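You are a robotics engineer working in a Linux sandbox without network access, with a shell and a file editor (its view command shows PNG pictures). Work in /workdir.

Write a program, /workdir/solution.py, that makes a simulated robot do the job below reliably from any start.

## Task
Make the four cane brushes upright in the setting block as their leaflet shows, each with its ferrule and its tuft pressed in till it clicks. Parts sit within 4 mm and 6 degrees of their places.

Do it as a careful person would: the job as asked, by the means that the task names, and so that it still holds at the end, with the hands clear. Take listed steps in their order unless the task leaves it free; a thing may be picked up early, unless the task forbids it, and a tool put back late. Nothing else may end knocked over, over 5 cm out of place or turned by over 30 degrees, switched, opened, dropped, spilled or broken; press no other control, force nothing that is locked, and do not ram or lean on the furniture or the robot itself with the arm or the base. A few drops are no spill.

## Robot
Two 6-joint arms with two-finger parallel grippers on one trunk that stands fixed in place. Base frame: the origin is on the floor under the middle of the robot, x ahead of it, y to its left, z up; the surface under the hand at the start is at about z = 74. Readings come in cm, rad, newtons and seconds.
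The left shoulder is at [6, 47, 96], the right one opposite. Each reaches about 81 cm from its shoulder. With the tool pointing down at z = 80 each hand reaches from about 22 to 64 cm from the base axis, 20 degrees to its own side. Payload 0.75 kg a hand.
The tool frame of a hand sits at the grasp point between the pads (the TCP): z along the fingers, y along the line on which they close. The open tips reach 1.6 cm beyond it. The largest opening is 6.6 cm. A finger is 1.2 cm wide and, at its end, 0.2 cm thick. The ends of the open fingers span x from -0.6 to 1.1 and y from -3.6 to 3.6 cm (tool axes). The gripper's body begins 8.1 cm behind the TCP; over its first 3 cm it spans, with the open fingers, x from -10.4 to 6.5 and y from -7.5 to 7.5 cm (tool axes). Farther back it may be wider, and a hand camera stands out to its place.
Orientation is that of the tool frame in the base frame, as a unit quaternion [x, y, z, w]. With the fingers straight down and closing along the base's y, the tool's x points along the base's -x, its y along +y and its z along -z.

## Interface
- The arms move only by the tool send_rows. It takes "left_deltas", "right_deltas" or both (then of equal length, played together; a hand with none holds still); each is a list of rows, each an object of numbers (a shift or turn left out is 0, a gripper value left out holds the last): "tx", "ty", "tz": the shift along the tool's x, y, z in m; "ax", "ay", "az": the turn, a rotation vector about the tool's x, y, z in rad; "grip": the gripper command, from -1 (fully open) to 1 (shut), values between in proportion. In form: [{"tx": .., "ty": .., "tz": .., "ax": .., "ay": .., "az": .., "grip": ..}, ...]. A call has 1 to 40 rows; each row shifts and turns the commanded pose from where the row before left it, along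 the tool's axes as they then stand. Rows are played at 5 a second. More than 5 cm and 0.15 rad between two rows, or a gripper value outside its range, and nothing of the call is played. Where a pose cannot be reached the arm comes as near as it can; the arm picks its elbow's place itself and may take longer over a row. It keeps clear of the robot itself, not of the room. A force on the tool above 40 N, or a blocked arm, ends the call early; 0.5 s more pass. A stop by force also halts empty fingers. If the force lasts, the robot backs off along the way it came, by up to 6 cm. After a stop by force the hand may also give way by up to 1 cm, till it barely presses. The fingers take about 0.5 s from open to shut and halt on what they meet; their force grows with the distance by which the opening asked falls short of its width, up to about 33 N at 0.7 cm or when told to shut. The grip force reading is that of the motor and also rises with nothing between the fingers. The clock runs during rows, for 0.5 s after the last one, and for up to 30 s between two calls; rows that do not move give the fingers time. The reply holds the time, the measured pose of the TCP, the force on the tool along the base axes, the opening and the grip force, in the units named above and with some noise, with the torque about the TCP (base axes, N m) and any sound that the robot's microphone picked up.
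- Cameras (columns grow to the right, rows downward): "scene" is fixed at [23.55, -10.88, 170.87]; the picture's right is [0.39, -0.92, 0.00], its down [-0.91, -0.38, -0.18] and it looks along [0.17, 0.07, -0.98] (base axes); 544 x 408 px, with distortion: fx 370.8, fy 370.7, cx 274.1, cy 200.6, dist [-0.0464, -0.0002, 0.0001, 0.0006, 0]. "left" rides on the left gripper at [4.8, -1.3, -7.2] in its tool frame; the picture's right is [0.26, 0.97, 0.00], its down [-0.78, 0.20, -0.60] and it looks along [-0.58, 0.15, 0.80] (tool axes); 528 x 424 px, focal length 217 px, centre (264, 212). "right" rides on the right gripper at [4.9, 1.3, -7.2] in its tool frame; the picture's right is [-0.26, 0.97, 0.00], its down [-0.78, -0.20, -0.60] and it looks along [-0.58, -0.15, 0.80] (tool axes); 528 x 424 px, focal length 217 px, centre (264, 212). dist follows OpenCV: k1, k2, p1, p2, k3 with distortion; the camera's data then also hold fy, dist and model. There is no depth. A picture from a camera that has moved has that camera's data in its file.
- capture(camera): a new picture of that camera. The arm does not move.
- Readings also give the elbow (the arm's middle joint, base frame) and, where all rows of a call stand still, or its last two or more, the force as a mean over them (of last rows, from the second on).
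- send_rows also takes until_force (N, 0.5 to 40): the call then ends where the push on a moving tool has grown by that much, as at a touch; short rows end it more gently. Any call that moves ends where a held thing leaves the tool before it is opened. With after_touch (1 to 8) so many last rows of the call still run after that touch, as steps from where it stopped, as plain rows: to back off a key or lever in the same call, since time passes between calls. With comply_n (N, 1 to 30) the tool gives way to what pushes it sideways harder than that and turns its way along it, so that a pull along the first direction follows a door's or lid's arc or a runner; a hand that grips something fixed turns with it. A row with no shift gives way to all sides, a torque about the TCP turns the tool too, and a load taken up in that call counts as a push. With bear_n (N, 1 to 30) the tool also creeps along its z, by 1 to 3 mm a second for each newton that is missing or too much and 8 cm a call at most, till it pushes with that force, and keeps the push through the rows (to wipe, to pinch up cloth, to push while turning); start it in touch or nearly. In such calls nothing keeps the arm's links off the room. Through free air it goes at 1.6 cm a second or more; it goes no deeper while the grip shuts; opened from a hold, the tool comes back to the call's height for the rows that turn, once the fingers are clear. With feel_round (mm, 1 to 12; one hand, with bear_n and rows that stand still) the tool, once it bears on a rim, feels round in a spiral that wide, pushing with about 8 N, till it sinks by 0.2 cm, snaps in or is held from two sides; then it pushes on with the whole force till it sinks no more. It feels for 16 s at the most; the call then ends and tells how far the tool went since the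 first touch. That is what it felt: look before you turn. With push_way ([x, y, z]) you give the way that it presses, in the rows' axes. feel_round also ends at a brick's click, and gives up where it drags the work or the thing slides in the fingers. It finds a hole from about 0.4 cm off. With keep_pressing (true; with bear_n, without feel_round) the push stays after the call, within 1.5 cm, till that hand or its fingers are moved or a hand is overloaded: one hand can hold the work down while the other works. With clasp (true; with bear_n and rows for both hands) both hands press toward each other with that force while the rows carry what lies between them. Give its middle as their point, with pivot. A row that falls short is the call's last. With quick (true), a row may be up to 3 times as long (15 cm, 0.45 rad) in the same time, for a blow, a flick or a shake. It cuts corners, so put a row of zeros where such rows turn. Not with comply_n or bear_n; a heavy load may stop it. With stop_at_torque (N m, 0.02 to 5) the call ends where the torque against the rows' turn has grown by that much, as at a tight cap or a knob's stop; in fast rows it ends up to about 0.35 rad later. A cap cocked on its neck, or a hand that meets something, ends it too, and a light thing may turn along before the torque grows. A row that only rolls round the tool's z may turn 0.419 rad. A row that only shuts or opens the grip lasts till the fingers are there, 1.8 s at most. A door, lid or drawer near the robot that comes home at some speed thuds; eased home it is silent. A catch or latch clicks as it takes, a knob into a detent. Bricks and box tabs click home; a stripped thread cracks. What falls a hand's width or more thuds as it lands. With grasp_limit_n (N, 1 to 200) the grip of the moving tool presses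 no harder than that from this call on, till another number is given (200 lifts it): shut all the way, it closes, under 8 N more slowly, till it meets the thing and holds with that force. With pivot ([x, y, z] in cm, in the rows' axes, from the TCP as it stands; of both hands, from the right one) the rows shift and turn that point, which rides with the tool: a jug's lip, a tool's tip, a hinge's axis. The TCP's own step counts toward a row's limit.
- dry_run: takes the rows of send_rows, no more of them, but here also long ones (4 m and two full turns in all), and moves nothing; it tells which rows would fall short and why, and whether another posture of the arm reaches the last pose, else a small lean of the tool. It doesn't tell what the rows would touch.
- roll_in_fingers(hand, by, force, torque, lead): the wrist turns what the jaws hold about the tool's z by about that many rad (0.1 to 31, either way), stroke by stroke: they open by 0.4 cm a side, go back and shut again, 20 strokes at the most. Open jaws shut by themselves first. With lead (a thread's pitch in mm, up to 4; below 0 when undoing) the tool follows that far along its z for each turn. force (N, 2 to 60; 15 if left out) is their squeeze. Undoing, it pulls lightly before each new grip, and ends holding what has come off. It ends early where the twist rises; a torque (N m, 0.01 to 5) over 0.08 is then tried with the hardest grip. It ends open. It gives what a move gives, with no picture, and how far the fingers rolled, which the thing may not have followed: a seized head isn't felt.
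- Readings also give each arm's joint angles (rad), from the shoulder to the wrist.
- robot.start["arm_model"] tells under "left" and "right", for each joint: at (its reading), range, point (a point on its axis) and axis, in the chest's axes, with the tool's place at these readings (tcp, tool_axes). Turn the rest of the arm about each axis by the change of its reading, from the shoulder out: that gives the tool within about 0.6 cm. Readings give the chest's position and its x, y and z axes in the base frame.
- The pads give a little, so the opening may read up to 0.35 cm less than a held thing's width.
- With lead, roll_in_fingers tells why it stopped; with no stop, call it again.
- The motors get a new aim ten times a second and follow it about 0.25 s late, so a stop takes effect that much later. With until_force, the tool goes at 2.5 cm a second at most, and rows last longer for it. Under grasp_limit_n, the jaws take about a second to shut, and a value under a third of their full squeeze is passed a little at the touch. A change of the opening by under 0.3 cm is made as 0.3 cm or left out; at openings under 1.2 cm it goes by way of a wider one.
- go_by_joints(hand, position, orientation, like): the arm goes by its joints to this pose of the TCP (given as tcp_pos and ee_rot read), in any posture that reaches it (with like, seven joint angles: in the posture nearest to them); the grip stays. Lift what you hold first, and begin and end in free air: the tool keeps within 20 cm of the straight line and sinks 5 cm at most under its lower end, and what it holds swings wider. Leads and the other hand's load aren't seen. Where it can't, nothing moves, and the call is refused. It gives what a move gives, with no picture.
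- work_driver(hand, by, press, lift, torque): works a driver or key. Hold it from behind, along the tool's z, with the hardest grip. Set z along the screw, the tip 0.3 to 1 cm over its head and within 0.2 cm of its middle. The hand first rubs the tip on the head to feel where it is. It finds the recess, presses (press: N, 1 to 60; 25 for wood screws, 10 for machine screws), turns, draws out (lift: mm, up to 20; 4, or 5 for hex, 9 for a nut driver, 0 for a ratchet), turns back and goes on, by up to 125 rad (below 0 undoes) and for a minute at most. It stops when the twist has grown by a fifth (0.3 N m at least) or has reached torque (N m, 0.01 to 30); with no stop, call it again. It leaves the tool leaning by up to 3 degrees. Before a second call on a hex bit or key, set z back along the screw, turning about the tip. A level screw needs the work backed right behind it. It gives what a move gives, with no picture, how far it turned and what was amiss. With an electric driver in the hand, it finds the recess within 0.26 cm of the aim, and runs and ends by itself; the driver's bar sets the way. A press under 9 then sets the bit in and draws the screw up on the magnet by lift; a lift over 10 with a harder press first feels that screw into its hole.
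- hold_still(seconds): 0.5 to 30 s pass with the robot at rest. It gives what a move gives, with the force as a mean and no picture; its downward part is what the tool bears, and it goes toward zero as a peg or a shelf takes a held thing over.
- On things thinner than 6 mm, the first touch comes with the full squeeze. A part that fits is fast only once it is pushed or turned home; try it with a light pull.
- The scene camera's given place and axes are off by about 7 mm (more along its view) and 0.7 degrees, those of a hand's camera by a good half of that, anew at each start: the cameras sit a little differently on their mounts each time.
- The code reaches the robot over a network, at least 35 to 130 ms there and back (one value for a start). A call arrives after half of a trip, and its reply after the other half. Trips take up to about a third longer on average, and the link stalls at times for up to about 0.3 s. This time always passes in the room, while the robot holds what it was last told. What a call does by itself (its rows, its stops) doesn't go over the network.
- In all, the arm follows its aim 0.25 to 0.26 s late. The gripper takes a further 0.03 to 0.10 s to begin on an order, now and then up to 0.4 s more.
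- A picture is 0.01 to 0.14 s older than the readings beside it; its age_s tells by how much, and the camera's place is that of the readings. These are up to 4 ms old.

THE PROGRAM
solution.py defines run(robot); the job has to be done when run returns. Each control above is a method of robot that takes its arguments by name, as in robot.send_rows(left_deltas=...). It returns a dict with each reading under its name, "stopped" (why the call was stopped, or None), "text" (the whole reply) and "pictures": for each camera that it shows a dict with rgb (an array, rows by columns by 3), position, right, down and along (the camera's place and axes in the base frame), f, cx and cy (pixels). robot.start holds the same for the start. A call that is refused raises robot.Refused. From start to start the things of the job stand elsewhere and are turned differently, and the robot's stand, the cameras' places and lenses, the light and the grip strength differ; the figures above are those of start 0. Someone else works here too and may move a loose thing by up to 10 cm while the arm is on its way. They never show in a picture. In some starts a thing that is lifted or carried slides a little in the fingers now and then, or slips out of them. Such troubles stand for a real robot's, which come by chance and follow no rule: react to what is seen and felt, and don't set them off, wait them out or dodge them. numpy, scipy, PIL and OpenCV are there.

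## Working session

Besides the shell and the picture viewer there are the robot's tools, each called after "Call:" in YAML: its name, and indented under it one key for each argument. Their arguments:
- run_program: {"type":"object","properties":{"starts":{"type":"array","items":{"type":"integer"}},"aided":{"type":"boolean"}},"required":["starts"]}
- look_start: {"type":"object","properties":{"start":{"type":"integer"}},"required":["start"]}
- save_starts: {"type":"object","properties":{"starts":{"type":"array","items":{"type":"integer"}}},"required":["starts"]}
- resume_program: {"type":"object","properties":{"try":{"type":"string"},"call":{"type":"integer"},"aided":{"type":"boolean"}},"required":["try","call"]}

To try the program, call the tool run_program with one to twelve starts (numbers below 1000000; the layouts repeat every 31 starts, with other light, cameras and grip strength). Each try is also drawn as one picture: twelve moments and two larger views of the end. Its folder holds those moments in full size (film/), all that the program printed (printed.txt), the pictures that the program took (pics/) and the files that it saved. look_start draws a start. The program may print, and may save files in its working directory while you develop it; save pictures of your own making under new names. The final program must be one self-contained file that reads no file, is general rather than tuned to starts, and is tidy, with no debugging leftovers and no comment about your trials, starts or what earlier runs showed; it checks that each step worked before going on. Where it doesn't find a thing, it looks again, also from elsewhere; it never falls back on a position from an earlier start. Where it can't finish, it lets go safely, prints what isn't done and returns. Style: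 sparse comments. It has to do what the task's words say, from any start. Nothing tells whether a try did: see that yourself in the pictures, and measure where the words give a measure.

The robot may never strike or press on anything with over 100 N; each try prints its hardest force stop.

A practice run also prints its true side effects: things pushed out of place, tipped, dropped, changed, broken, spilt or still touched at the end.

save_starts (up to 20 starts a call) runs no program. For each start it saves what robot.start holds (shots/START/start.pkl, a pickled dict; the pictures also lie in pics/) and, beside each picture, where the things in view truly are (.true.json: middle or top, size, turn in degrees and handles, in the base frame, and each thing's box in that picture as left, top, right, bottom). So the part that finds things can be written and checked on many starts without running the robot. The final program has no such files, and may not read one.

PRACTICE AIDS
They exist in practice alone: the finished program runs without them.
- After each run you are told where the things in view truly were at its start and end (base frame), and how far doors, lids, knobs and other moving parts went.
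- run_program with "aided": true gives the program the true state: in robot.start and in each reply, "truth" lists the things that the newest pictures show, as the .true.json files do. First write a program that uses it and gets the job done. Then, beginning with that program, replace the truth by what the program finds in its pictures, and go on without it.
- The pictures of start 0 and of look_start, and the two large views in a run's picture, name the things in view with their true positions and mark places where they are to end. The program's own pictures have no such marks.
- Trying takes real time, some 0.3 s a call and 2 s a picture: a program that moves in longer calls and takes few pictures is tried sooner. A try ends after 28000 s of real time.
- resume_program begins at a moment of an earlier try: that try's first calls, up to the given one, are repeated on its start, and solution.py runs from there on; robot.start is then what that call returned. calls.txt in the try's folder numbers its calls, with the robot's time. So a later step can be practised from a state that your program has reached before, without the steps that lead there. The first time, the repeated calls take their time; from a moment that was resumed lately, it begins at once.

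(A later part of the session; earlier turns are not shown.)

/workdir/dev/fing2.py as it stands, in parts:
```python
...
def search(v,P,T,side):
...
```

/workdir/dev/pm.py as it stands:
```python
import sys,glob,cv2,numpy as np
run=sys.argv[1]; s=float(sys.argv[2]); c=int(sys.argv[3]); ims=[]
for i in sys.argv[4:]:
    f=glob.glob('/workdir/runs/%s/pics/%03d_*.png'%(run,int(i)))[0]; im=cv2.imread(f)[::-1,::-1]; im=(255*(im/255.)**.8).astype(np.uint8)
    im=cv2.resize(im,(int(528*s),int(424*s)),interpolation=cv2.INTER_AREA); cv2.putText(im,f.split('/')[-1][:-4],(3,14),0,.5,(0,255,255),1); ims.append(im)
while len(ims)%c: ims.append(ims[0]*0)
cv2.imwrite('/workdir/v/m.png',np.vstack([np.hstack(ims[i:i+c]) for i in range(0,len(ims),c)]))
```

```bash
cd /workdir && python3 dev/pm.py 039_start122 0.7 4 764 774 778 779 782 783 789 790 793 794 800 813; sed -n '721,760p' runs/039_start122/calls.txt | tr '\n' ';'
```

```text
721 1136.2 s capture;722 1137.4 s send_rows;723 1139.2 s send_rows;724 1140.3 s send_rows;725 1140.4 s capture;726 1140.9 s capture;727 1142.3 s send_rows;728 1143.5 s send_rows;729 1143.5 s capture;730 1144.0 s capture;731 1145.5 s send_rows;732 1146.4 s send_rows;733 1149.2 s send_rows;734 1151.4 s send_rows;735 1152.8 s send_rows;736 1152.8 s capture;737 1153.3 s capture;738 1154.9 s send_rows;739 1156.3 s send_rows;740 1156.4 s capture;741 1156.8 s capture;742 1158.3 s send_rows;743 1159.2 s send_rows;744 1160.2 s send_rows;745 1161.2 s send_rows;746 1162.2 s send_rows;747 1162.2 s capture;748 1163.7 s send_rows;749 1164.7 s send_rows;750 1166.8 s send_rows;751 1169.0 s send_rows;752 1172.5 s send_rows;753 1173.2 s send_rows;754 1174.4 s send_rows;755 1175.7 s send_rows;756 1176.7 s send_rows;757 1177.5 s send_rows;758 1178.2 s send_rows;759 1178.3 s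 capture;760 1179.3 s send_rows;
```

View /workdir/v/m.png

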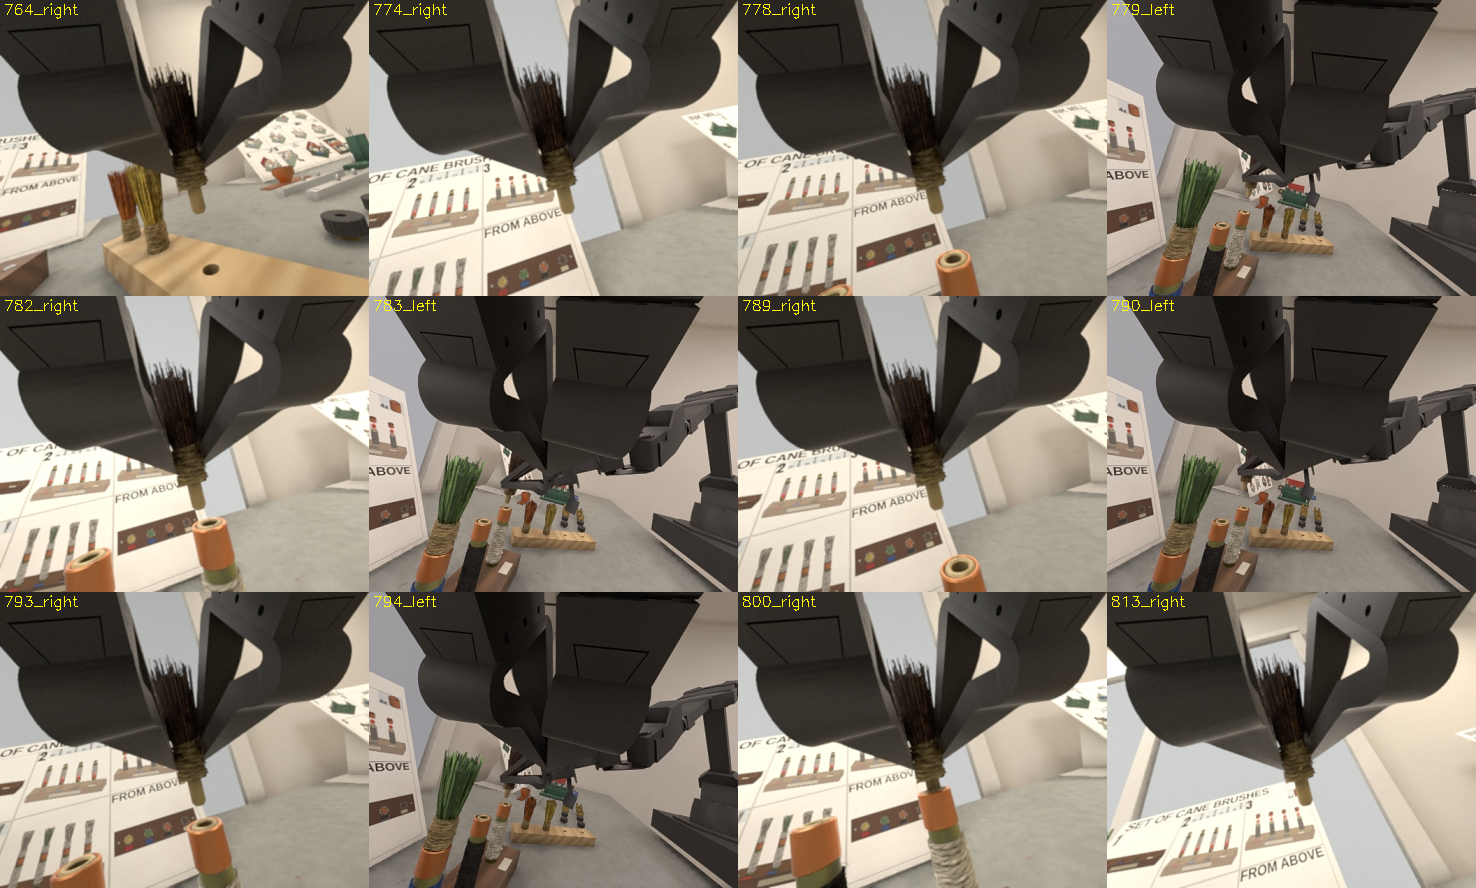

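Call:
save_starts:
  starts: [122]

```text
shots/122: start.pkl, pics/000_scene.true.json, pics/000_right.true.json, pics/000_left.true.json
```

```bash
cd /workdir && python3 - <<'EOF'
import glob,re,numpy as np,collections
D=collections.defaultdict(list)
for f in sorted(glob.glob('runs/03[46]_start*/dbg.txt')):
    prev=''
    for l in open(f):
        m=re.search(r'  held (.*?) (\d) (\S+) \[ ?(\S+)',l)
        if m:
            k=m[1].split()[-1] if 'tuft' not in m[1] else m[1]
            D[k,'check' if 'ENTRY' in prev else 'free'].append((round(float(m[3])+float(m[4]),2),f[5:17]))
        if 'ENTRY' in l: prev=l if float(re.search(r' D (\S+)',l)[1])>.45 and 'tuft' in l else ''
        elif 'held' in l or '=====' in l: prev=''
for k in sorted(D):
    v=sorted(D[k]); print(k,len(v),[x[0] for x in v[:7]],'med',v[len(v)//2][0])
EOF
```

```text
('cane', 'free') 638 [0.25, 0.45, 0.45, 0.77, 0.79, 0.84, 0.85] med 1.11
('coconut tuft', 'check') 23 [0.3, 0.32, 0.38, 0.38, 0.41, 0.47, 0.48] med 0.56
('coconut tuft', 'free') 137 [0.66, 0.69, 0.69, 0.73, 0.74, 0.74, 0.75] med 1.04
('ferrule', 'free') 375 [0.68, 0.68, 0.71, 0.71, 0.75, 0.75, 0.75] med 1.13
('flax tuft', 'check') 23 [0.31, 0.36, 0.41, 0.43, 0.46, 0.54, 0.58] med 0.6
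('flax tuft', 'free') 102 [0.96, 0.96, 0.96, 0.98, 0.98, 0.99, 0.99] med 1.19
('iris tuft', 'check') 23 [0.37, 0.39, 0.41, 0.42, 0.42, 0.46, 0.47] med 0.56
('iris tuft', 'free') 112 [0.68, 0.75, 0.82, 0.84, 0.86, 0.89, 0.9] med 1.21
('pine tuft', 'check') 23 [0.38, 0.39, 0.41, 0.43, 0.44, 0.44, 0.44] med 0.49
('pine tuft', 'free') 108 [0.94, 0.95, 0.99, 1.03, 1.04, 1.04, 1.04] med 1.2
```

```bash
cd /workdir && ls && wc -l src/*.py solution.py && diff -r src old/src_039 && cmp solution.py old/final_039.py && echo same
```

```text
__pycache__
build.sh
dev
old
pics
runs
shots
solution.py
src
start0
v
   100 src/a_geom.py
   394 src/b_vision.py
   303 src/c_arm.py
    91 src/d_find.py
   202 src/e_plan.py
   629 src/f_job.py
  1690 solution.py
  3409 total
same
```

```bash
cd /workdir && sed -n 1,420p src/f_job.py
```

```text
# ---------------------------------------------------------------- the job

# Where the hands look from: place in the block's frame, yaw and pitch. The second list reaches farther out.
LOOKS = {"right": ([((-8, -6, 17), 35, 30), ((-18, 0, 20), 15, 5), ((-8, -18, 19), 70, 10),
                    ((-13, -8, 20), -60, 10), ((-22, -20, 23), 0, 5)],
                   [((-8, -28, 21), -5, 15), ((-22, -26, 22), -60, 0), ((-28, -8, 22), 60, -15), ((-28, -14, 22), -30, -20)]),
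         "left": ([((-8, 8, 15), -45, 35), ((-12, 22, 17), -70, 0), ((-18, 20, 21), -15, 0)],
                  [((-7, 27, 19), 0, 10), ((-20, 30, 22), 40, 0), ((-28, 16, 22), -50, -15)])}
# Where the left hand, and mirrored the right one, waits while the scene camera looks.
STAND_OFFS = [(35, 35, 100), (28, 48, 104), (42, 55, 104)]
# Where to try a socket again, in leeways ahead and to the left.
RETRIES = [(0, 0), (0, 0), (-1, 0), (0, -1), (1, 0), (0, 1), (0, 0), (-2, 0), (2, 0), (0, -2), (0, 2)]


class Brush:
    def __init__(self, colour, hole):
        self.colour, self.hole, self.parts = colour, hole, []

    def colour_of(self, shape):
        return {CANE: self.colour, FERRULE: "", TUFT: TUFT_FOR[self.colour]}[shape]

    def mouth(self, shape):
        """Where the foot of this kind of part goes in."""
        return self.hole + UP * (0 if shape is CANE else CANE.length - CANE.depth)

    def seat(self, shape):
        return upright(self.mouth(shape) - UP * shape.depth)


class Job:
    def __init__(self, robot):
        self.robot = robot
        self.left, self.right = self.arms = Arm(robot, "left"), Arm(robot, "right")
        self.room = Room(self.arms)
        self.brushes = []

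    # ---- moving

    def other(self, arm):
        return self.left if arm is self.right else self.right

    def travel(self, arm, T):
        """Takes a clear way to T, and another one if the arm falls short on it."""
        for last in (False, False, True):
            if arm.astray:
                arm.anchor(arm.T)
            try:
                for leg in self.room.route(arm, T):
                    if norm(leg[-1] - leg[0]) > 0.01:
                        arm.follow(leg[1:][::-2][::-1], 0.7 if arm.part else 1.0)
                return arm.settle()
            except Trouble:
                if last or not arm.astray:
                    raise

    def park(self, arm):
        place = arm.pivots[0] * [0, 0.7, 0] + [36, 0, TABLE + 25]
        if norm(arm.T[:3, 3] - place) > 5:
            self.travel(arm, pose(pointing(arm.radial(place), 20), place))

    def close_in(self, arm, point, goal, aim, leeway, keenness, outward=False):
        """Brings a point of the tool down to its place in goal, which aim looks for anew from each height.

        leeway is the miss that will do: sideways, and up or down.
        """
        self.travel(arm, shifted(goal, arm.descent(goal, keenness, outward)[0] * HOVER))
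        goal = aim(HOVER)
        for attempt in range(5):
            way, progress = arm.descent(goal, keenness, outward)
            if not attempt:
                arm.straight(shifted(goal, way * HOVER), 0.4)
            arm.straight(shifted(goal, way * 3.2), 0.2)
            for height in (2.2, 1.2, 0.5, 0, 0):
                arm.creep(point, carry(goal, point) + way * height, progress)
                if height in (2.2, 0.5):
                    goal = aim(height)
                miss = carry(arm.T, point) - carry(goal, point)
                dbg('  cone', height, 'miss', miss - way * height, 'rot', (rotvec(arm.T @ inv(goal)) * 57.3).round(1), ((arm.command - arm.q) * 1000).round(), way if height > 2 else '')
                if not height and norm(miss / np.take(leeway, [0, 0, 1])) < 1 + 0.3 * attempt:
                    if norm(rotvec(inv(goal) @ arm.T)) < 0.06:
                        return progress
            arm.straight(shifted(goal, way * HOVER), 0.3)
        arm.astray = True
        raise Trouble(f"the {arm.side} hand does not get to its place")

    # ---- seeing

    def sight(self, arm):
        """A view from the hand; where it shows the block, that corrects the model of the arm."""
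        view, block = arm.look(), self.room.block
        doubt = max(4 / (1 + len(arm.sightings)), 1)
        if unit(view.eye - block[:3, 3])[2] > 0.22 and view.shows(view.project(carry(block, BLOCK.points))).sum() > 80:
            fit = Fit([view], BLOCK, block, doubt * np.repeat([0.012, 0.25], 3), about=view.T, search=2 + doubt)
            fit = Fit([view], BLOCK, fit.T, [0.05] * 3 + [1.0] * 3, reaches=(2, 2))
            dbg('  block', arm.side, 'sup %.2f n %d' % (fit.support, fit.count), np.degrees(rotvec(inv(block) @ fit.T)), (inv(block) @ fit.T)[:3, 3])
            if fit.support > 0.5 and fit.count > 60:
                arm.learn(inv(view.T) @ fit.T, block, fit.information)
                view.T = arm.T @ arm.mount
        return view

    def view_from_both_sides(self, arm, point, toward, slopes):
        views = []
        self.park(self.other(arm))
        for turn in (-30, 30):
            with contextlib.suppress(NoWay):
                self.travel(arm, self.room.lookout(arm, point, toward + turn, (16, 20, 25), slopes))
                views.append(self.sight(arm))
        return arm.updated(views)

    def stand_off(self, x, y, z):
        for arm, side in zip(self.arms, (1, -1)):
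            if arm.astray or norm(arm.T[:3, 3] - [x, y * side, z]) > 5:
                arm.anchor(pose(pointing(-20 * side, 0), [x, y * side, z]))

    def get_bearings(self):
        """Finds the block from above, then the parts and the marks from the hands."""
        blocks, leaflets = [], []
        for place in STAND_OFFS:
            self.stand_off(*place)
            view = View(self.robot.capture(camera="scene")["pictures"]["scene"])
            blocks.append(find_fixture(view, BLOCK, BLOCK_TOP))
            leaflets.append(find_fixture(view, LEAFLET, TABLE + 0.5))
            (count, block), (leaflet_count, leaflet) = (max(found, key=lambda f: f[0]) for found in (blocks, leaflets))
            if count > 100 and leaflet_count > 45:
                break
        if count < 80 or not leaflet_count:
            raise Trouble("the setting block and its leaflet are not to be seen")
        self.room.block, self.room.leaflet = block, leaflet
        self.stand_off(*STAND_OFFS[0])
        for arm in self.arms:
            arm.jaws(WIDEST)
            arm.note_grey()
            if not arm.calibrate():
                self.park(arm)
                arm.calibrate()
            dbg('mount', (inv(arm.given_mount) @ arm.mount)[:3, 3], arm.grey)
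        marks = read_marks(self.survey(), block)
        dbg('marks', marks)
        if len(marks) < len(HOLES):
            raise Trouble("the marks on the block cannot be told apart")
        self.brushes = [Brush(marks[i], carry(block, [0, y, 0])) for i, y in enumerate(HOLES)]

    def survey(self, wide=False):
        """Looks over the table with both hands and notes every loose part."""
        room, seen = self.room, []
        for arm in (self.right, self.left):
            self.park(self.other(arm))
            arm.jaws(WIDEST)
            usual, farther, views = *LOOKS[arm.side], []
            for place, yaw, pitch in usual + farther * wide:
                with contextlib.suppress(NoWay):
                    self.travel(arm, room.block @ pose(pointing(yaw, pitch), place))
                    views.append(self.sight(arm))
            seen += arm.updated(views)
        views = seen
        room.parts, room.stale = [p for p in room.parts if p.fixed], False
        for shape, colours in ((CANE, TUFT_FOR), (TUFT, TUFT_FOR.values()), (FERRULE, [""] * 4)):
            for part in room.parts:
                views = [view.without(carry(part.T, part.shape.skin)) for view in views]
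            found = []
            for colour in dict.fromkeys(colours):
                wanted = list(colours).count(colour) - sum(p.shape is shape and p.colour == colour for p in room.parts)
                best = find_parts(views, shape, colour, room.on_table, wanted)[:wanted] if wanted else []
                found += [(score, Part(shape, colour, T)) for score, T in best if score > 0.4]
                dbg('  found', shape.name, colour, [(round(float(s), 2), fmt(T), near(shape.name, carry(T, UP * shape.length / 2))) for s, T in best])
            for _, part in sorted(found, key=lambda f: -f[0]):
                if all(p.distance(part.middle[None])[0] > 0.3 for p in room.parts):
                    room.parts.append(part)
        room.note_holder()
        return seen

    def examine(self, part):
        """Looks at a loose part closely, and round about if it has gone; tells whether it was found."""
        room, shape, middle = self.room, part.shape, part.middle
        arm = self.left if carry(inv(room.block), middle)[1] > (9 if shape is CANE else 15) else self.right
        views = self.view_from_both_sides(arm, middle, arm.radial(middle), (50, 65, 35))

        def allowed(places):
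            apart = [p.distance(places) > 0.3 for p in room.parts if p is not part]
            return np.all([room.on_table(places), np.linalg.norm(places - middle, axis=1) < 14, *apart], 0)
        found = []
        for score, T in find_parts(views, shape, part.colour, allowed, 2):
            place = carry(T, [UP * shape.length / 2])
            if allowed(place)[0]:
                found.append((score - 0.02 * min(norm(place - middle), 7), T))
        score, T = max(found, key=lambda f: f[0], default=(0, None))
        dbg('  examined', part, np.array([f[0] for f in found]), fmt(part.T), T is not None and fmt(T), near(shape.name, middle))
        if score > 0.4:
            part.T = T
            room.note_holder()
        return score > 0.4

    def locate(self, shape, colour):
        """Finds a loose part; if it is not where it was last seen, the whole table is looked over again."""
        for attempt in range(3):
            if attempt or self.room.stale:
                self.survey(wide=attempt > 1)
            known = [p for p in self.room.parts if p.shape is shape and p.colour == colour and not p.fixed]
            part = min(known, key=lambda p: p.middle[0], default=None)
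            if part:
                before = part.middle
                if self.examine(part) and (attempt or norm(part.middle - before) < 3):
                    return part
        raise Trouble(f"no {Part(shape, colour, None)} is to be found")

    def measure_held(self, arm, view):
        """Where the part lies in the fingers: about as it was taken, unless it has slid or swung round."""
        part = arm.part
        if arm.gap < 0.9:
            raise Trouble(f"the {part} is no longer in the fingers")
        model, guess = part.shape.model(part.colour, held=True), arm.T @ arm.taken
        about = arm.T @ pose(rot([0, np.arctan2(*arm.taken[::2, 2]), 0]), TIP)
        across, slides = 0.15 if arm is self.left else 0.04, np.array([0, -0.2, 0.2, 0.4, 0.6, 0.8, 1.0])
        fits = [Fit([view], model, guess @ pose(None, -UP * slide), [0.01, 0.015, 0.01, across, 0.02, 0.1],
                    about=about, reaches=(3, 2, 2)) for slide in slides]
        best = np.argmax([fit.support for fit in fits] - 0.12 * np.abs(slides))
        part.T, arm.taken = fits[best].T, arm.taken @ pose(None, -UP * slides[best])
        arm.held = inv(arm.T) @ part.T
        dbg('  held', arm.part, best, '%.2f' % fits[best].support, np.array(model.presence(view, arm.part.T)), arm.held[:3, 3], 's %.2f' % carry(inv(arm.held), TIP)[2], fmt(arm.part.T), near(arm.part.shape.name, arm.part.middle))

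        def merit(fit):
            return fit.support + model.presence(view, fit.T)[0]
        doubtful, convincing = (0.6, 0.3) if part.shape is CANE else (0.25, 0.55)
        if merit(fits[best]) < doubtful:
            swung = Fit([view], model, guess, [0.01, 0.6, 0.01, 0.2, 0.02, 0.6], about=about, search=6, tries=6000)
            dbg('  SWUNG', '%.2f' % swung.support, np.array(model.presence(view, swung.T)), swung.x, fmt(swung.T))
            if merit(swung) > max(convincing, merit(fits[best]) + 0.15):
                part.T = swung.T
                arm.held = arm.taken = between_pads(inv(arm.T) @ part.T)
                raise Trouble(f"the {part} has shifted in the fingers")

    def inspect(self, brush, shape):
        """The pose of the part that stands on this brush's socket, or None."""
        seat, model = brush.seat(shape), shape.model(brush.colour_of(shape))
        views = self.view_from_both_sides(self.right, carry(seat, UP * shape.hold), 10, (35, 50))
        if not views:
            return None
        fit = Fit(views, model, seat, [0.012, 0.012, 1e-4, 0.08, 0.08, 0.6], about=pose(None, brush.hole), search=4)
        presence = np.mean([model.presence(view, fit.T)[0] for view in views])
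        dbg('INSPECT', shape.name, '%.2f sup %.2f' % (presence, fit.support), fit.T[:3, 3] - seat[:3, 3], '%.1f' % lean(fit.T), near(shape.name, seat[:3, 3]))
        return fit.T if presence > 0.25 else None

    # ---- taking and leaving

    def grasp(self, arm, part, grip, opening, spread):
        guess, views, shape = part.T, [], part.shape

        def aim(height):
            views.append(self.sight(arm))
            fit = Fit(arm.updated(views[-3:]), part.model, guess, spread,
                      about=pose(None, carry(guess, UP * shape.hold)), search=4)
            dbg('  part', part, 'sup %.2f n %d' % (fit.support, fit.count), np.array(part.model.presence(views[-1], fit.T)), fit.x.round(1), fmt(fit.T), near(part.shape.name, part.middle))
            if part.model.presence(views[-1], fit.T)[0] < (0.25 if height == HOVER else 0.08):
                raise Trouble(f"the {part} is not where it was")
            part.T = fit.T
            return part.T @ grip
        arm.jaws(opening)
        self.close_in(arm, TIP, part.T @ grip, aim, (0.3, 0.25), 0.5)
        held = between_pads(inv(arm.T) @ part.T)
        arm.jaws(0)
        dbg('gap', arm.gap, carry(inv(held), TIP))
        if not 1.05 < arm.gap < 2.15:
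            arm.jaws(opening)
            raise Trouble(f"the fingers have missed the {part}")
        arm.part, arm.held, arm.taken, part.clicked = part, held, held, False

    def pick(self, arm, part, grip, opening):
        self.park(self.other(arm))
        self.grasp(arm, part, grip, opening, [0.01, 0.01, 0.04 if lean(part.T) > 45 else 1e-4, 0.4, 0.4, 0.15])
        arm.straight(shifted(arm.T, UP * 4.5), 0.25, rest=1)
        self.measure_held(arm, arm.look())

    def let_go(self, arm):
        arm.part.T = arm.T @ arm.held
        arm.part = arm.held = None
        arm.jaws(arm.gap + 1.5)

    def set_down(self, arm):
        """Lays the held part on a free spot; if it is held aslant, the table turns it level as the hand sinks."""
        part = arm.part
        self.park(self.other(arm))
        for goal in self.room.resting_places(arm)[:8]:
            with contextlib.suppress(NoWay):
                self.travel(arm, shifted(goal, UP * 8))
                arm.straight(shifted(goal, UP * 6), 0.3, rest=1)
                break
        else:
            raise NoWay(f"no place to put the {part} down")
        free = arm.trail
        dbg('SETDOWN', part, fmt(goal), fmt(goal @ arm.held))
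        with contextlib.suppress(Trouble):
            for _ in range(12):
                height = arm.T[2, 3] - goal[2, 3]
                dbg('  lower %.2f lag %.2f' % (height, arm.trail - free), arm.reply[arm.side + '_ft_force'], near(part.shape.name, part.middle))
                if height < 0.15 or arm.trail - free > 1:
                    break
                arm.glide(-UP * min(0.7 * height + 0.1, 1.5))
        self.let_go(arm)
        arm.straight(shifted(arm.T, UP * 5), 0.3)

    def insertion_costs(self, brush, part):
        """For each pitch of the right hand's grip, how hard it makes putting the part in."""
        around, shape = self.room.obstacles(self.right, part), part.shape
        costs = {pitch: self.room.best_turn(self.right, brush.seat(shape), grip_on(shape.hold, pitch), 2.8, around,
                                            shape.entry[0][0])[0] for pitch in range(25, 91, 5)}
        return {pitch: cost for pitch, cost in costs.items() if np.isfinite(cost)}

    def easiest_grip(self, arm, part, s, costs):
        """Of the grips s from the foot with these pitches: the part's pose, the grip and the opening, or None."""
        around, best = self.room.obstacles(arm, part, other_hand=part is self.other(arm).part), (np.inf, None)
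        for T, (opening, lift, price), pitch in itertools.product(part.poses, part.shape.approaches, costs):
            if price + costs[pitch] < best[0]:
                raised = shifted(T, UP * max(TABLE + 1.15 - carry(T, UP * s)[2], lift))
                cost, grip = self.room.best_turn(arm, raised, grip_on(s, pitch), opening, around)
                if cost + price + costs[pitch] < best[0]:
                    best = cost + price + costs[pitch], (T, inv(T) @ raised @ grip, opening)
        dbg('take', arm.side, part, '%.1f' % best[0], best[1] is not None and (round(180 - lean(best[1][1])), round(bearing((best[1][0] @ best[1][1])[:3, 2])), best[1][2], arm.posture(best[1][0] @ best[1][1])))
        return best[1]

    def take(self, arm, part, s, costs):
        """Picks the part up, if there is room for that."""
        way = self.easiest_grip(arm, part, s, costs)
        if way:
            part.T = way[0]
            self.pick(arm, part, *way[1:])
        return bool(way)

    def take_upright(self, part, pitch, spread):
        """The right hand takes hold of a part that stands on its socket or in the left hand."""
        way = self.easiest_grip(self.right, part, part.shape.hold, {pitch: 0})
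        if not way:
            raise NoWay(f"no room to take hold of the {part}")
        self.grasp(self.right, part, *way[1:], spread)

    def hand_over(self, pitch):
        left, right = self.arms
        place = upright(carry(self.room.block, [-17, 10, 7]))
        grips = [pose(rot(UP * np.radians(turn))) @ inv(left.held) for turn in range(0, 360, 8)]
        self.park(right)
        self.travel(left, place @ max(grips, key=lambda g: g[:3, 2] @ heading(left.radial(place[:3, 3]) - 10)))
        self.measure_held(left, left.look())
        self.take_upright(left.part, pitch, [0.03, 0.03, 1e-4, 0.5, 0.5, 0.5])
        self.let_go(left)
        left.straight(left.T @ pose(None, [0, 0, -6]), 0.5)
        self.measure_held(right, right.look())

    def fetch(self, brush, shape):
        """Gets the part into the right hand: directly, by way of the left hand or by way of a better spot."""
        left, right = self.arms
        for arm in self.arms:
            if arm.part and (arm.part.shape, arm.part.colour) != (shape, brush.colour_of(shape)):
                self.set_down(arm)
        while not right.part:
            part = left.part or self.locate(shape, brush.colour_of(shape))
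            costs = self.insertion_costs(brush, part)
            if not costs:
                raise NoWay(f"no room to put the {part} in")
            if shape is CANE and not left.part and lean(part.T) > 45:
                self.take(left, part, CANE.holds[1], {75: 0, 90: 0, 105: 0})
            if shape is CANE and left.part and abs(left.held[2, 2]) < 0.37:
                self.hand_over(min(costs, key=costs.get))
            elif left.part or not self.take(right, part, shape.hold, costs):
                anyhow = dict.fromkeys(range(0, 181, 15), 0)
                for s, arm in itertools.product(shape.holds, self.arms):
                    if arm.part or self.take(arm, part, s, anyhow):
                        self.set_down(arm)
                        raise Trouble(f"the {part} had to be moved first")
                raise NoWay(f"no hand gets at the {part}")

    # ---- putting in

    def align(self, brush, earlier, slides, helped):
        """Measures the held part and its socket; gives where the socket's mouth is, or None if it is hidden.

        The right camera cannot tell well how far off the part is; helped, the left one does that from the side.
        """
        right, part = self.right, self.right.part
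        shape, about = part.shape, pose(None, brush.mouth(part.shape))
        if shape is CANE:
            model, guess, sway = BLOCK, self.room.block, [0.004] * 3
        else:
            model, guess, sway = socket_model(brush.colour, shape is TUFT), brush.seat(CANE), [0.015, 0.015, 1e-4]
        mouth = carry(inv(guess), brush.mouth(shape))
        own = self.sight(right)
        self.measure_held(right, own)
        earlier.append(own.without(carry(part.T, shape.skin)))
        socket = Fit(right.updated(earlier[-3:]), model, guess, sway + [0.3, 0.3, 0.1], about=about, search=4)
        if socket.support < 0.3:
            return None
        socket = Fit(earlier[-1:], model, socket.T, [0.002] * 3 + [0.06, 0.06, 0.02], about=about, reaches=(2, 2))
        found, ray = carry(socket.T, mouth), part.T[:3, 3] - own.eye
        dbg('  socket %.2f' % socket.support, found - brush.mouth(shape), 'ERR own', err(part, brush, found))
        if helped:
            other = self.sight(self.left)
            seen = Fit([other], model, socket.T, sway + [0.4] * 3, about=about, search=4)
            other.T = shifted(other.T, found - carry(seen.T, mouth))
            fingers = hand_points(round(right.gap, 1))
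            nearer = (fingers[:, 2] > -8) & (fingers[:, 1] * carry(inv(right.T), other.eye)[1] > 0)
            beside = Fit([other.without(carry(right.T, fingers[nearer]))], shape.model(part.colour, held=True), part.T,
                         [0.02, 0.02, 1e-4, 0.2, 0.2, 0.2], search=4)
            ahead, off = unit(np.cross(UP, found - other.eye)), beside.T[:3, 3] - part.T[:3, 3]
            slide = (off @ ahead) * (unit(ray) @ ahead) / ((unit(ray) @ ahead) ** 2 + 0.01)
            dbg('  beside %.2f %.2f n %d' % (seen.support, beside.support, beside.count), 'slide %.2f range %.2f' % (slide, norm(ray) + slide), off - slide * unit(ray), 'ERR two', err(part, brush, found - slide * unit(ray)))
            if min(seen.support, beside.support) > 0.35 and abs(slide) < 1.2 and abs(off[2] - slide * unit(ray)[2]) < 0.6:
                slides.append(slide)
        if slides:
            usual = np.median(slides[-5:])
            right.held = inv(right.T) @ shifted(part.T, unit(ray) * np.clip(slides[-1], usual - 0.2, usual + 0.2))
        return found

    def watch(self, point, toward, slopes):
        """Brings the left camera to where it sees the point from the side, if it can."""
        with contextlib.suppress(NoWay):
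            self.left.jaws(0)
            self.travel(self.left, self.room.lookout(self.left, point, toward, (15, 18, 22, 26, 31), slopes))
            return True
        return False

    def enter(self, brush, seat, helped, offset):
        """Hooks the tilted part into its socket and rights it; gives the socket's mouth if it went in."""
```

```bash
cd /workdir && sed -n 420,629p src/f_job.py; cat dev/final.py; cat build.sh
```

```text
        """Hooks the tilted part into its socket and rights it; gives the socket's mouth if it went in."""
        right, shape, views, slides, seen = self.right, self.right.part.shape, [], [], []
        mouth, hooked = brush.mouth(shape), shape.entry[0][0] > 0

        def waypoint(tilt, aside, depth):
            level = turn_onto((seat @ right.held)[:3, 2], UP) @ seat[:3, :3]
            low = unit(level @ rot(UP * roll_for(max(tilt, 1), right.held)) @ right.held[:3, 2] * [1, 1, 0])
            return placing(level @ rot(UP * roll_for(tilt, right.held)), right.held[:3, 3],
                           mouth + offset + low * aside - UP * depth)

        def aim(height):
            found = self.align(brush, views, slides, helped and height < HOVER)
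            if found is not None:
                mouth[:] = found
                seen.append(height)
            elif height < 1 and not seen:
                raise Trouble(f"the socket for the {right.part} is not to be seen")
            foot[:] = right.held[:3, 3]
            return shifted(waypoint(*shape.entry[0]), short)
        foot = right.held[:3, 3].copy()
        short = 0.2 * right.descent(seat, 1, hooked)[0] * [1, 1, 0]
        progress = self.close_in(right, foot, waypoint(*shape.entry[0]), aim, (shape.leeway, 0.35), 1, hooked)
        free = right.trail
        TRACE.clear()
        for before, step in zip(shape.entry, shape.entry[1:]):
            roll, target = roll_for(step[0], right.held) - roll_for(before[0], right.held), carry(waypoint(*step), foot)
            lowest = carry(right.T @ pose(rot(UP * roll)), foot)[2] - 0.55 + right.trail - free
            if hooked:
                right.creep(foot, np.r_[target[:2], max(target[2], lowest)], progress, roll)
            else:
                right.glide(UP * (before[2] - step[2]))
            TRACE.append('%d,%d,%d/%d' % (*((carry(right.T, foot) - target) * 100), (right.trail - free) * 100))
        if (mouth - carry(right.T, foot))[2] < 0.45:
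            right.play([right.command + 6 * right.bearing_down(foot)], 0.2, rest=2)
            TRACE.append('P %s' % (carry(right.T, foot) - mouth))
        depth = (mouth - carry(right.T, foot))[2]
        dbg('ENTRY', shape.name, shape.entry[0][0], offset, ' '.join(TRACE), 'D %.2f' % depth, right.reply['right_ft_force'][2], SNAP(self), near(shape.name, mouth), near('cane', brush.hole))
        if right.part.clicked:
            return mouth
        if depth > 0.45 and shape is TUFT:
            found = self.align(brush, views, slides, helped)
            dbg('CHECK', found is not None and carry(right.T, right.held[:3, 3]) - found)
            if found is not None and norm((carry(right.T, right.held[:3, 3]) - found)[:2]) > 0.9:
                return None
        return mouth if depth > 0.45 else None

    def press(self, mouth):
        """Sinks the entered part and pushes it till it clicks or is home."""
        right, shape = self.right, self.right.part.shape
        foot, free = right.held[:3, 3], right.trail

        def depth():
            return (mouth - carry(right.T, foot))[2]
        for _ in range(12):
            if depth() > shape.depth + 0.3 or right.trail - free > 0.5:
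                break
            right.glide(0.3 * (mouth - carry(right.T, foot)) * [1, 1, 0] - 0.35 * UP)
            dbg('  sink', carry(right.T, foot) - mouth, 'lag %.2f' % (right.trail - free), right.reply['right_ft_force'])
        command, q, T, start = right.command, right.q, right.T, depth()
        for force in range(3, shape.push + 1, 3):
            if right.part.clicked or depth() > shape.depth + 0.7 or right.reply["right_ft_force"][2] > 30:
                break
            sunk = np.linalg.solve(right.true(q)[1], np.r_[UP * (start - min(depth(), shape.depth)), 0, 0, 0])
            right.play([command + sunk + force * right.bearing_down(foot)], 0.3, rest=2)
            dbg('  press', force, carry(right.T, foot) - mouth, right.reply['right_ft_force'], (rotvec(right.T @ inv(T)) * 57.3).round(1))
        dbg('PRESSED', right.part.clicked, '%.2f' % depth(), SNAP(self), near(shape.name, mouth), near('cane', mouth))
        right.play([right.q + right.lead(np.zeros(6), right.q)], 0.3, rest=1)

    def push_home(self, mouth):
        """Presses the entered part in and lets go of it, come what may."""
        right = self.right
        with contextlib.suppress(Trouble):
            self.press(mouth)
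        self.let_go(right)
        right.straight(shifted(right.T, -3 * heading(bearing(right.T[:3, 2])) + UP * 1.5), 0.3)

    def insert(self, brush):
        right, room, part = self.right, self.room, self.right.part
        shape, mouth = part.shape, brush.mouth(part.shape)
        around = room.obstacles(right, *brush.parts[:1])
        cost, grip = room.best_turn(right, brush.seat(shape), inv(right.held), 2.8, around, shape.entry[0][0])
        if grip is not None:
            seat = upright(mouth) @ grip
            dbg('place', cost, bearing(seat[:3, 2]), right.reaching(seat))
            self.travel(right, shifted(seat, right.descent(seat, 1, True)[0] * HOVER))
            yaw = bearing(seat[:3, 2])
            helped = shape is not FERRULE and self.watch(mouth + UP, yaw - 90, (30, 40, 50) if shape is CANE else (16, 24, 32))
            for ahead, aside in RETRIES:
                found = self.enter(brush, seat, helped, (heading(yaw) * ahead + heading(yaw + 90) * aside) * shape.leeway)
                if found is not None:
                    self.push_home(found)
                    return
                right.straight(shifted(right.T, UP * 3), 0.2)
        self.set_down(right)
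        raise Trouble(f"the {part} does not go in as it was held")

    def press_again(self, brush, part):
        """Takes a part that stands too high on its socket, and pushes it home."""
        costs = self.insertion_costs(brush, part)
        self.take_upright(part, min(costs, key=costs.get, default=55), [0.01, 0.01, 1e-4, 0.2, 0.2, 0.2])
        self.push_home(np.r_[part.T[:2, 3], brush.mouth(part.shape)[2]])

    # ---- the whole

    def recover(self):
        """After a trouble: forgets what is no longer held and lifts the hands clear."""
        for arm in self.arms:
            with contextlib.suppress(Trouble):
                arm.play([], rest=2)
                if arm.part and (arm.gap < 0.9 or (arm is self.left and self.right.part)):
                    self.room.stale |= arm.gap < 0.9
                    self.let_go(arm)
        for arm in self.arms[::-1]:
            with contextlib.suppress(Trouble):
                if arm.T[2, 3] < TABLE + 20:
                    arm.straight(shifted(arm.T, 4 * UP - 1.5 * heading(bearing(arm.T[:3, 2]))), 0.3, rest=1)
                if arm.astray:
                    arm.anchor(arm.T)

    @contextlib.contextmanager
    def taking_trouble(self, step):
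        try:
            yield
        except Trouble as trouble:
            print(f"Trouble with {step}: {trouble}.")
            dbg('TROUBLE', trouble)
            self.recover()

    def empty_hands(self):
        for arm in self.arms[::-1]:
            if arm.part:
                with contextlib.suppress(Trouble):
                    self.set_down(arm)

    def seat_fully(self, brush, part):
        """Tells whether the part is on its socket; if it is, presses it till it is home.

        A tuft that lies home without a click has to bear two more full pushes.
        """
        seat = brush.seat(part.shape)
        for pushes in range(4):
            T = self.inspect(brush, part.shape)
            if T is None:
                return False
            part.T = T
            if T[2, 3] < seat[2, 3] + 0.3 and (part.clicked or part.shape is not TUFT or pushes > 1):
                part.T, part.fixed = seat, True
                return True
            self.press_again(brush, part)
        raise Trouble(f"the {part} is not home yet")

    def fit_part(self, brush, shape):
        """Puts one part into its place, with as many goes as it takes within reason."""
        part = None
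        for attempt in range(6):
            with self.taking_trouble(f"the {brush.colour} brush"):
                if self.right.part or not part:
                    self.fetch(brush, shape)
                    part = self.right.part
                    self.insert(brush)
                if self.seat_fully(brush, part):
                    brush.parts.append(part)
                    return
                print(f"The {part} is not on the {brush.colour} brush.")
                part, self.room.stale = None, True
            if attempt % 3 == 2:
                self.empty_hands()
            if part and part.distance(brush.mouth(shape)[None])[0] > 2:
                part = None
        self.stand_clear()

    def stand_clear(self):
        self.recover()
        self.empty_hands()
        for arm in self.arms[::-1]:
            with contextlib.suppress(Trouble):
                self.park(arm)

    def nearness(self, brush, shape):
        """Tufts stand close together, so the nearest has to be taken first."""
        tufts = [p for p in self.room.parts if shape is p.shape is TUFT and p.colour == brush.colour_of(TUFT)]
        return min((norm(p.middle - self.right.pivots[0]) for p in tufts), default=0)

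    def work(self):
        for _ in range(3):
            if not self.brushes:
                with self.taking_trouble("the first look round"):
                    self.get_bearings()
        for step, shape in enumerate(SHAPES):
            for brush in 2 * sorted(self.brushes, key=lambda b: self.nearness(b, shape)):
                if len(brush.parts) == step:
                    dbg('=====', shape.name, brush.colour)
                    self.fit_part(brush, shape)
        for brush in self.brushes:
            with self.taking_trouble("the last check"):
                if len(brush.parts) == len(SHAPES) and self.inspect(brush, TUFT) is None:
                    brush.parts.pop().fixed = False
                    self.fit_part(brush, TUFT)
        if self.brushes:
            self.stand_clear()


def run(robot):
    job = Job(robot)
    job.work()
    undone = [f"the {shape.name} of the {brush.colour} brush" for brush in job.brushes for shape in SHAPES[len(brush.parts):]]
    if undone or not job.brushes:
        print(f"Not done: {', '.join(undone) or 'any of the brushes'}.")
    else:
        print("All four brushes are made.")
"""Builds the tidy solution.py from src."""
import glob,re,ast,sys
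s=''.join(open(f).read() for f in sorted(glob.glob('/workdir/src/*.py')))
s=''.join(l for l in s.splitlines(True) if not l.strip().startswith(('dbg(','TRACE.')))
def sub(a,b):
    global s
    assert s.count(a)==1,(s.count(a),a)
    s=s.replace(a,b)
sub("rows, self.traces = [], []","rows = []")
sub("                self.traces.append(uv)\n","")
sub("self.T, self.x, self.weight = moved(x[None])[0], x, weight","self.T = moved(x[None])[0]")
sub("command, q, T, start = right.command, right.q, right.T, depth()","command, q, start = right.command, right.q, depth()")
sub("cost, grip = room.best_turn(right, brush.seat(shape), inv(right.held), 2.8, around, shape.entry[0][0])","_, grip = room.best_turn(right, brush.seat(shape), inv(right.held), 2.8, around, shape.entry[0][0])")
s=s.rstrip()+'\n'
assert 'dbg' not in s and 'TRACE' not in s
ast.parse(s)
open(sys.argv[1] if len(sys.argv)>1 else '/workdir/solution.py','w').write(s)
#!/bin/bash
cd /workdir; cat src/*.py "$@" dev/dbg.py > solution.py; python3 -m py_compile solution.py
```

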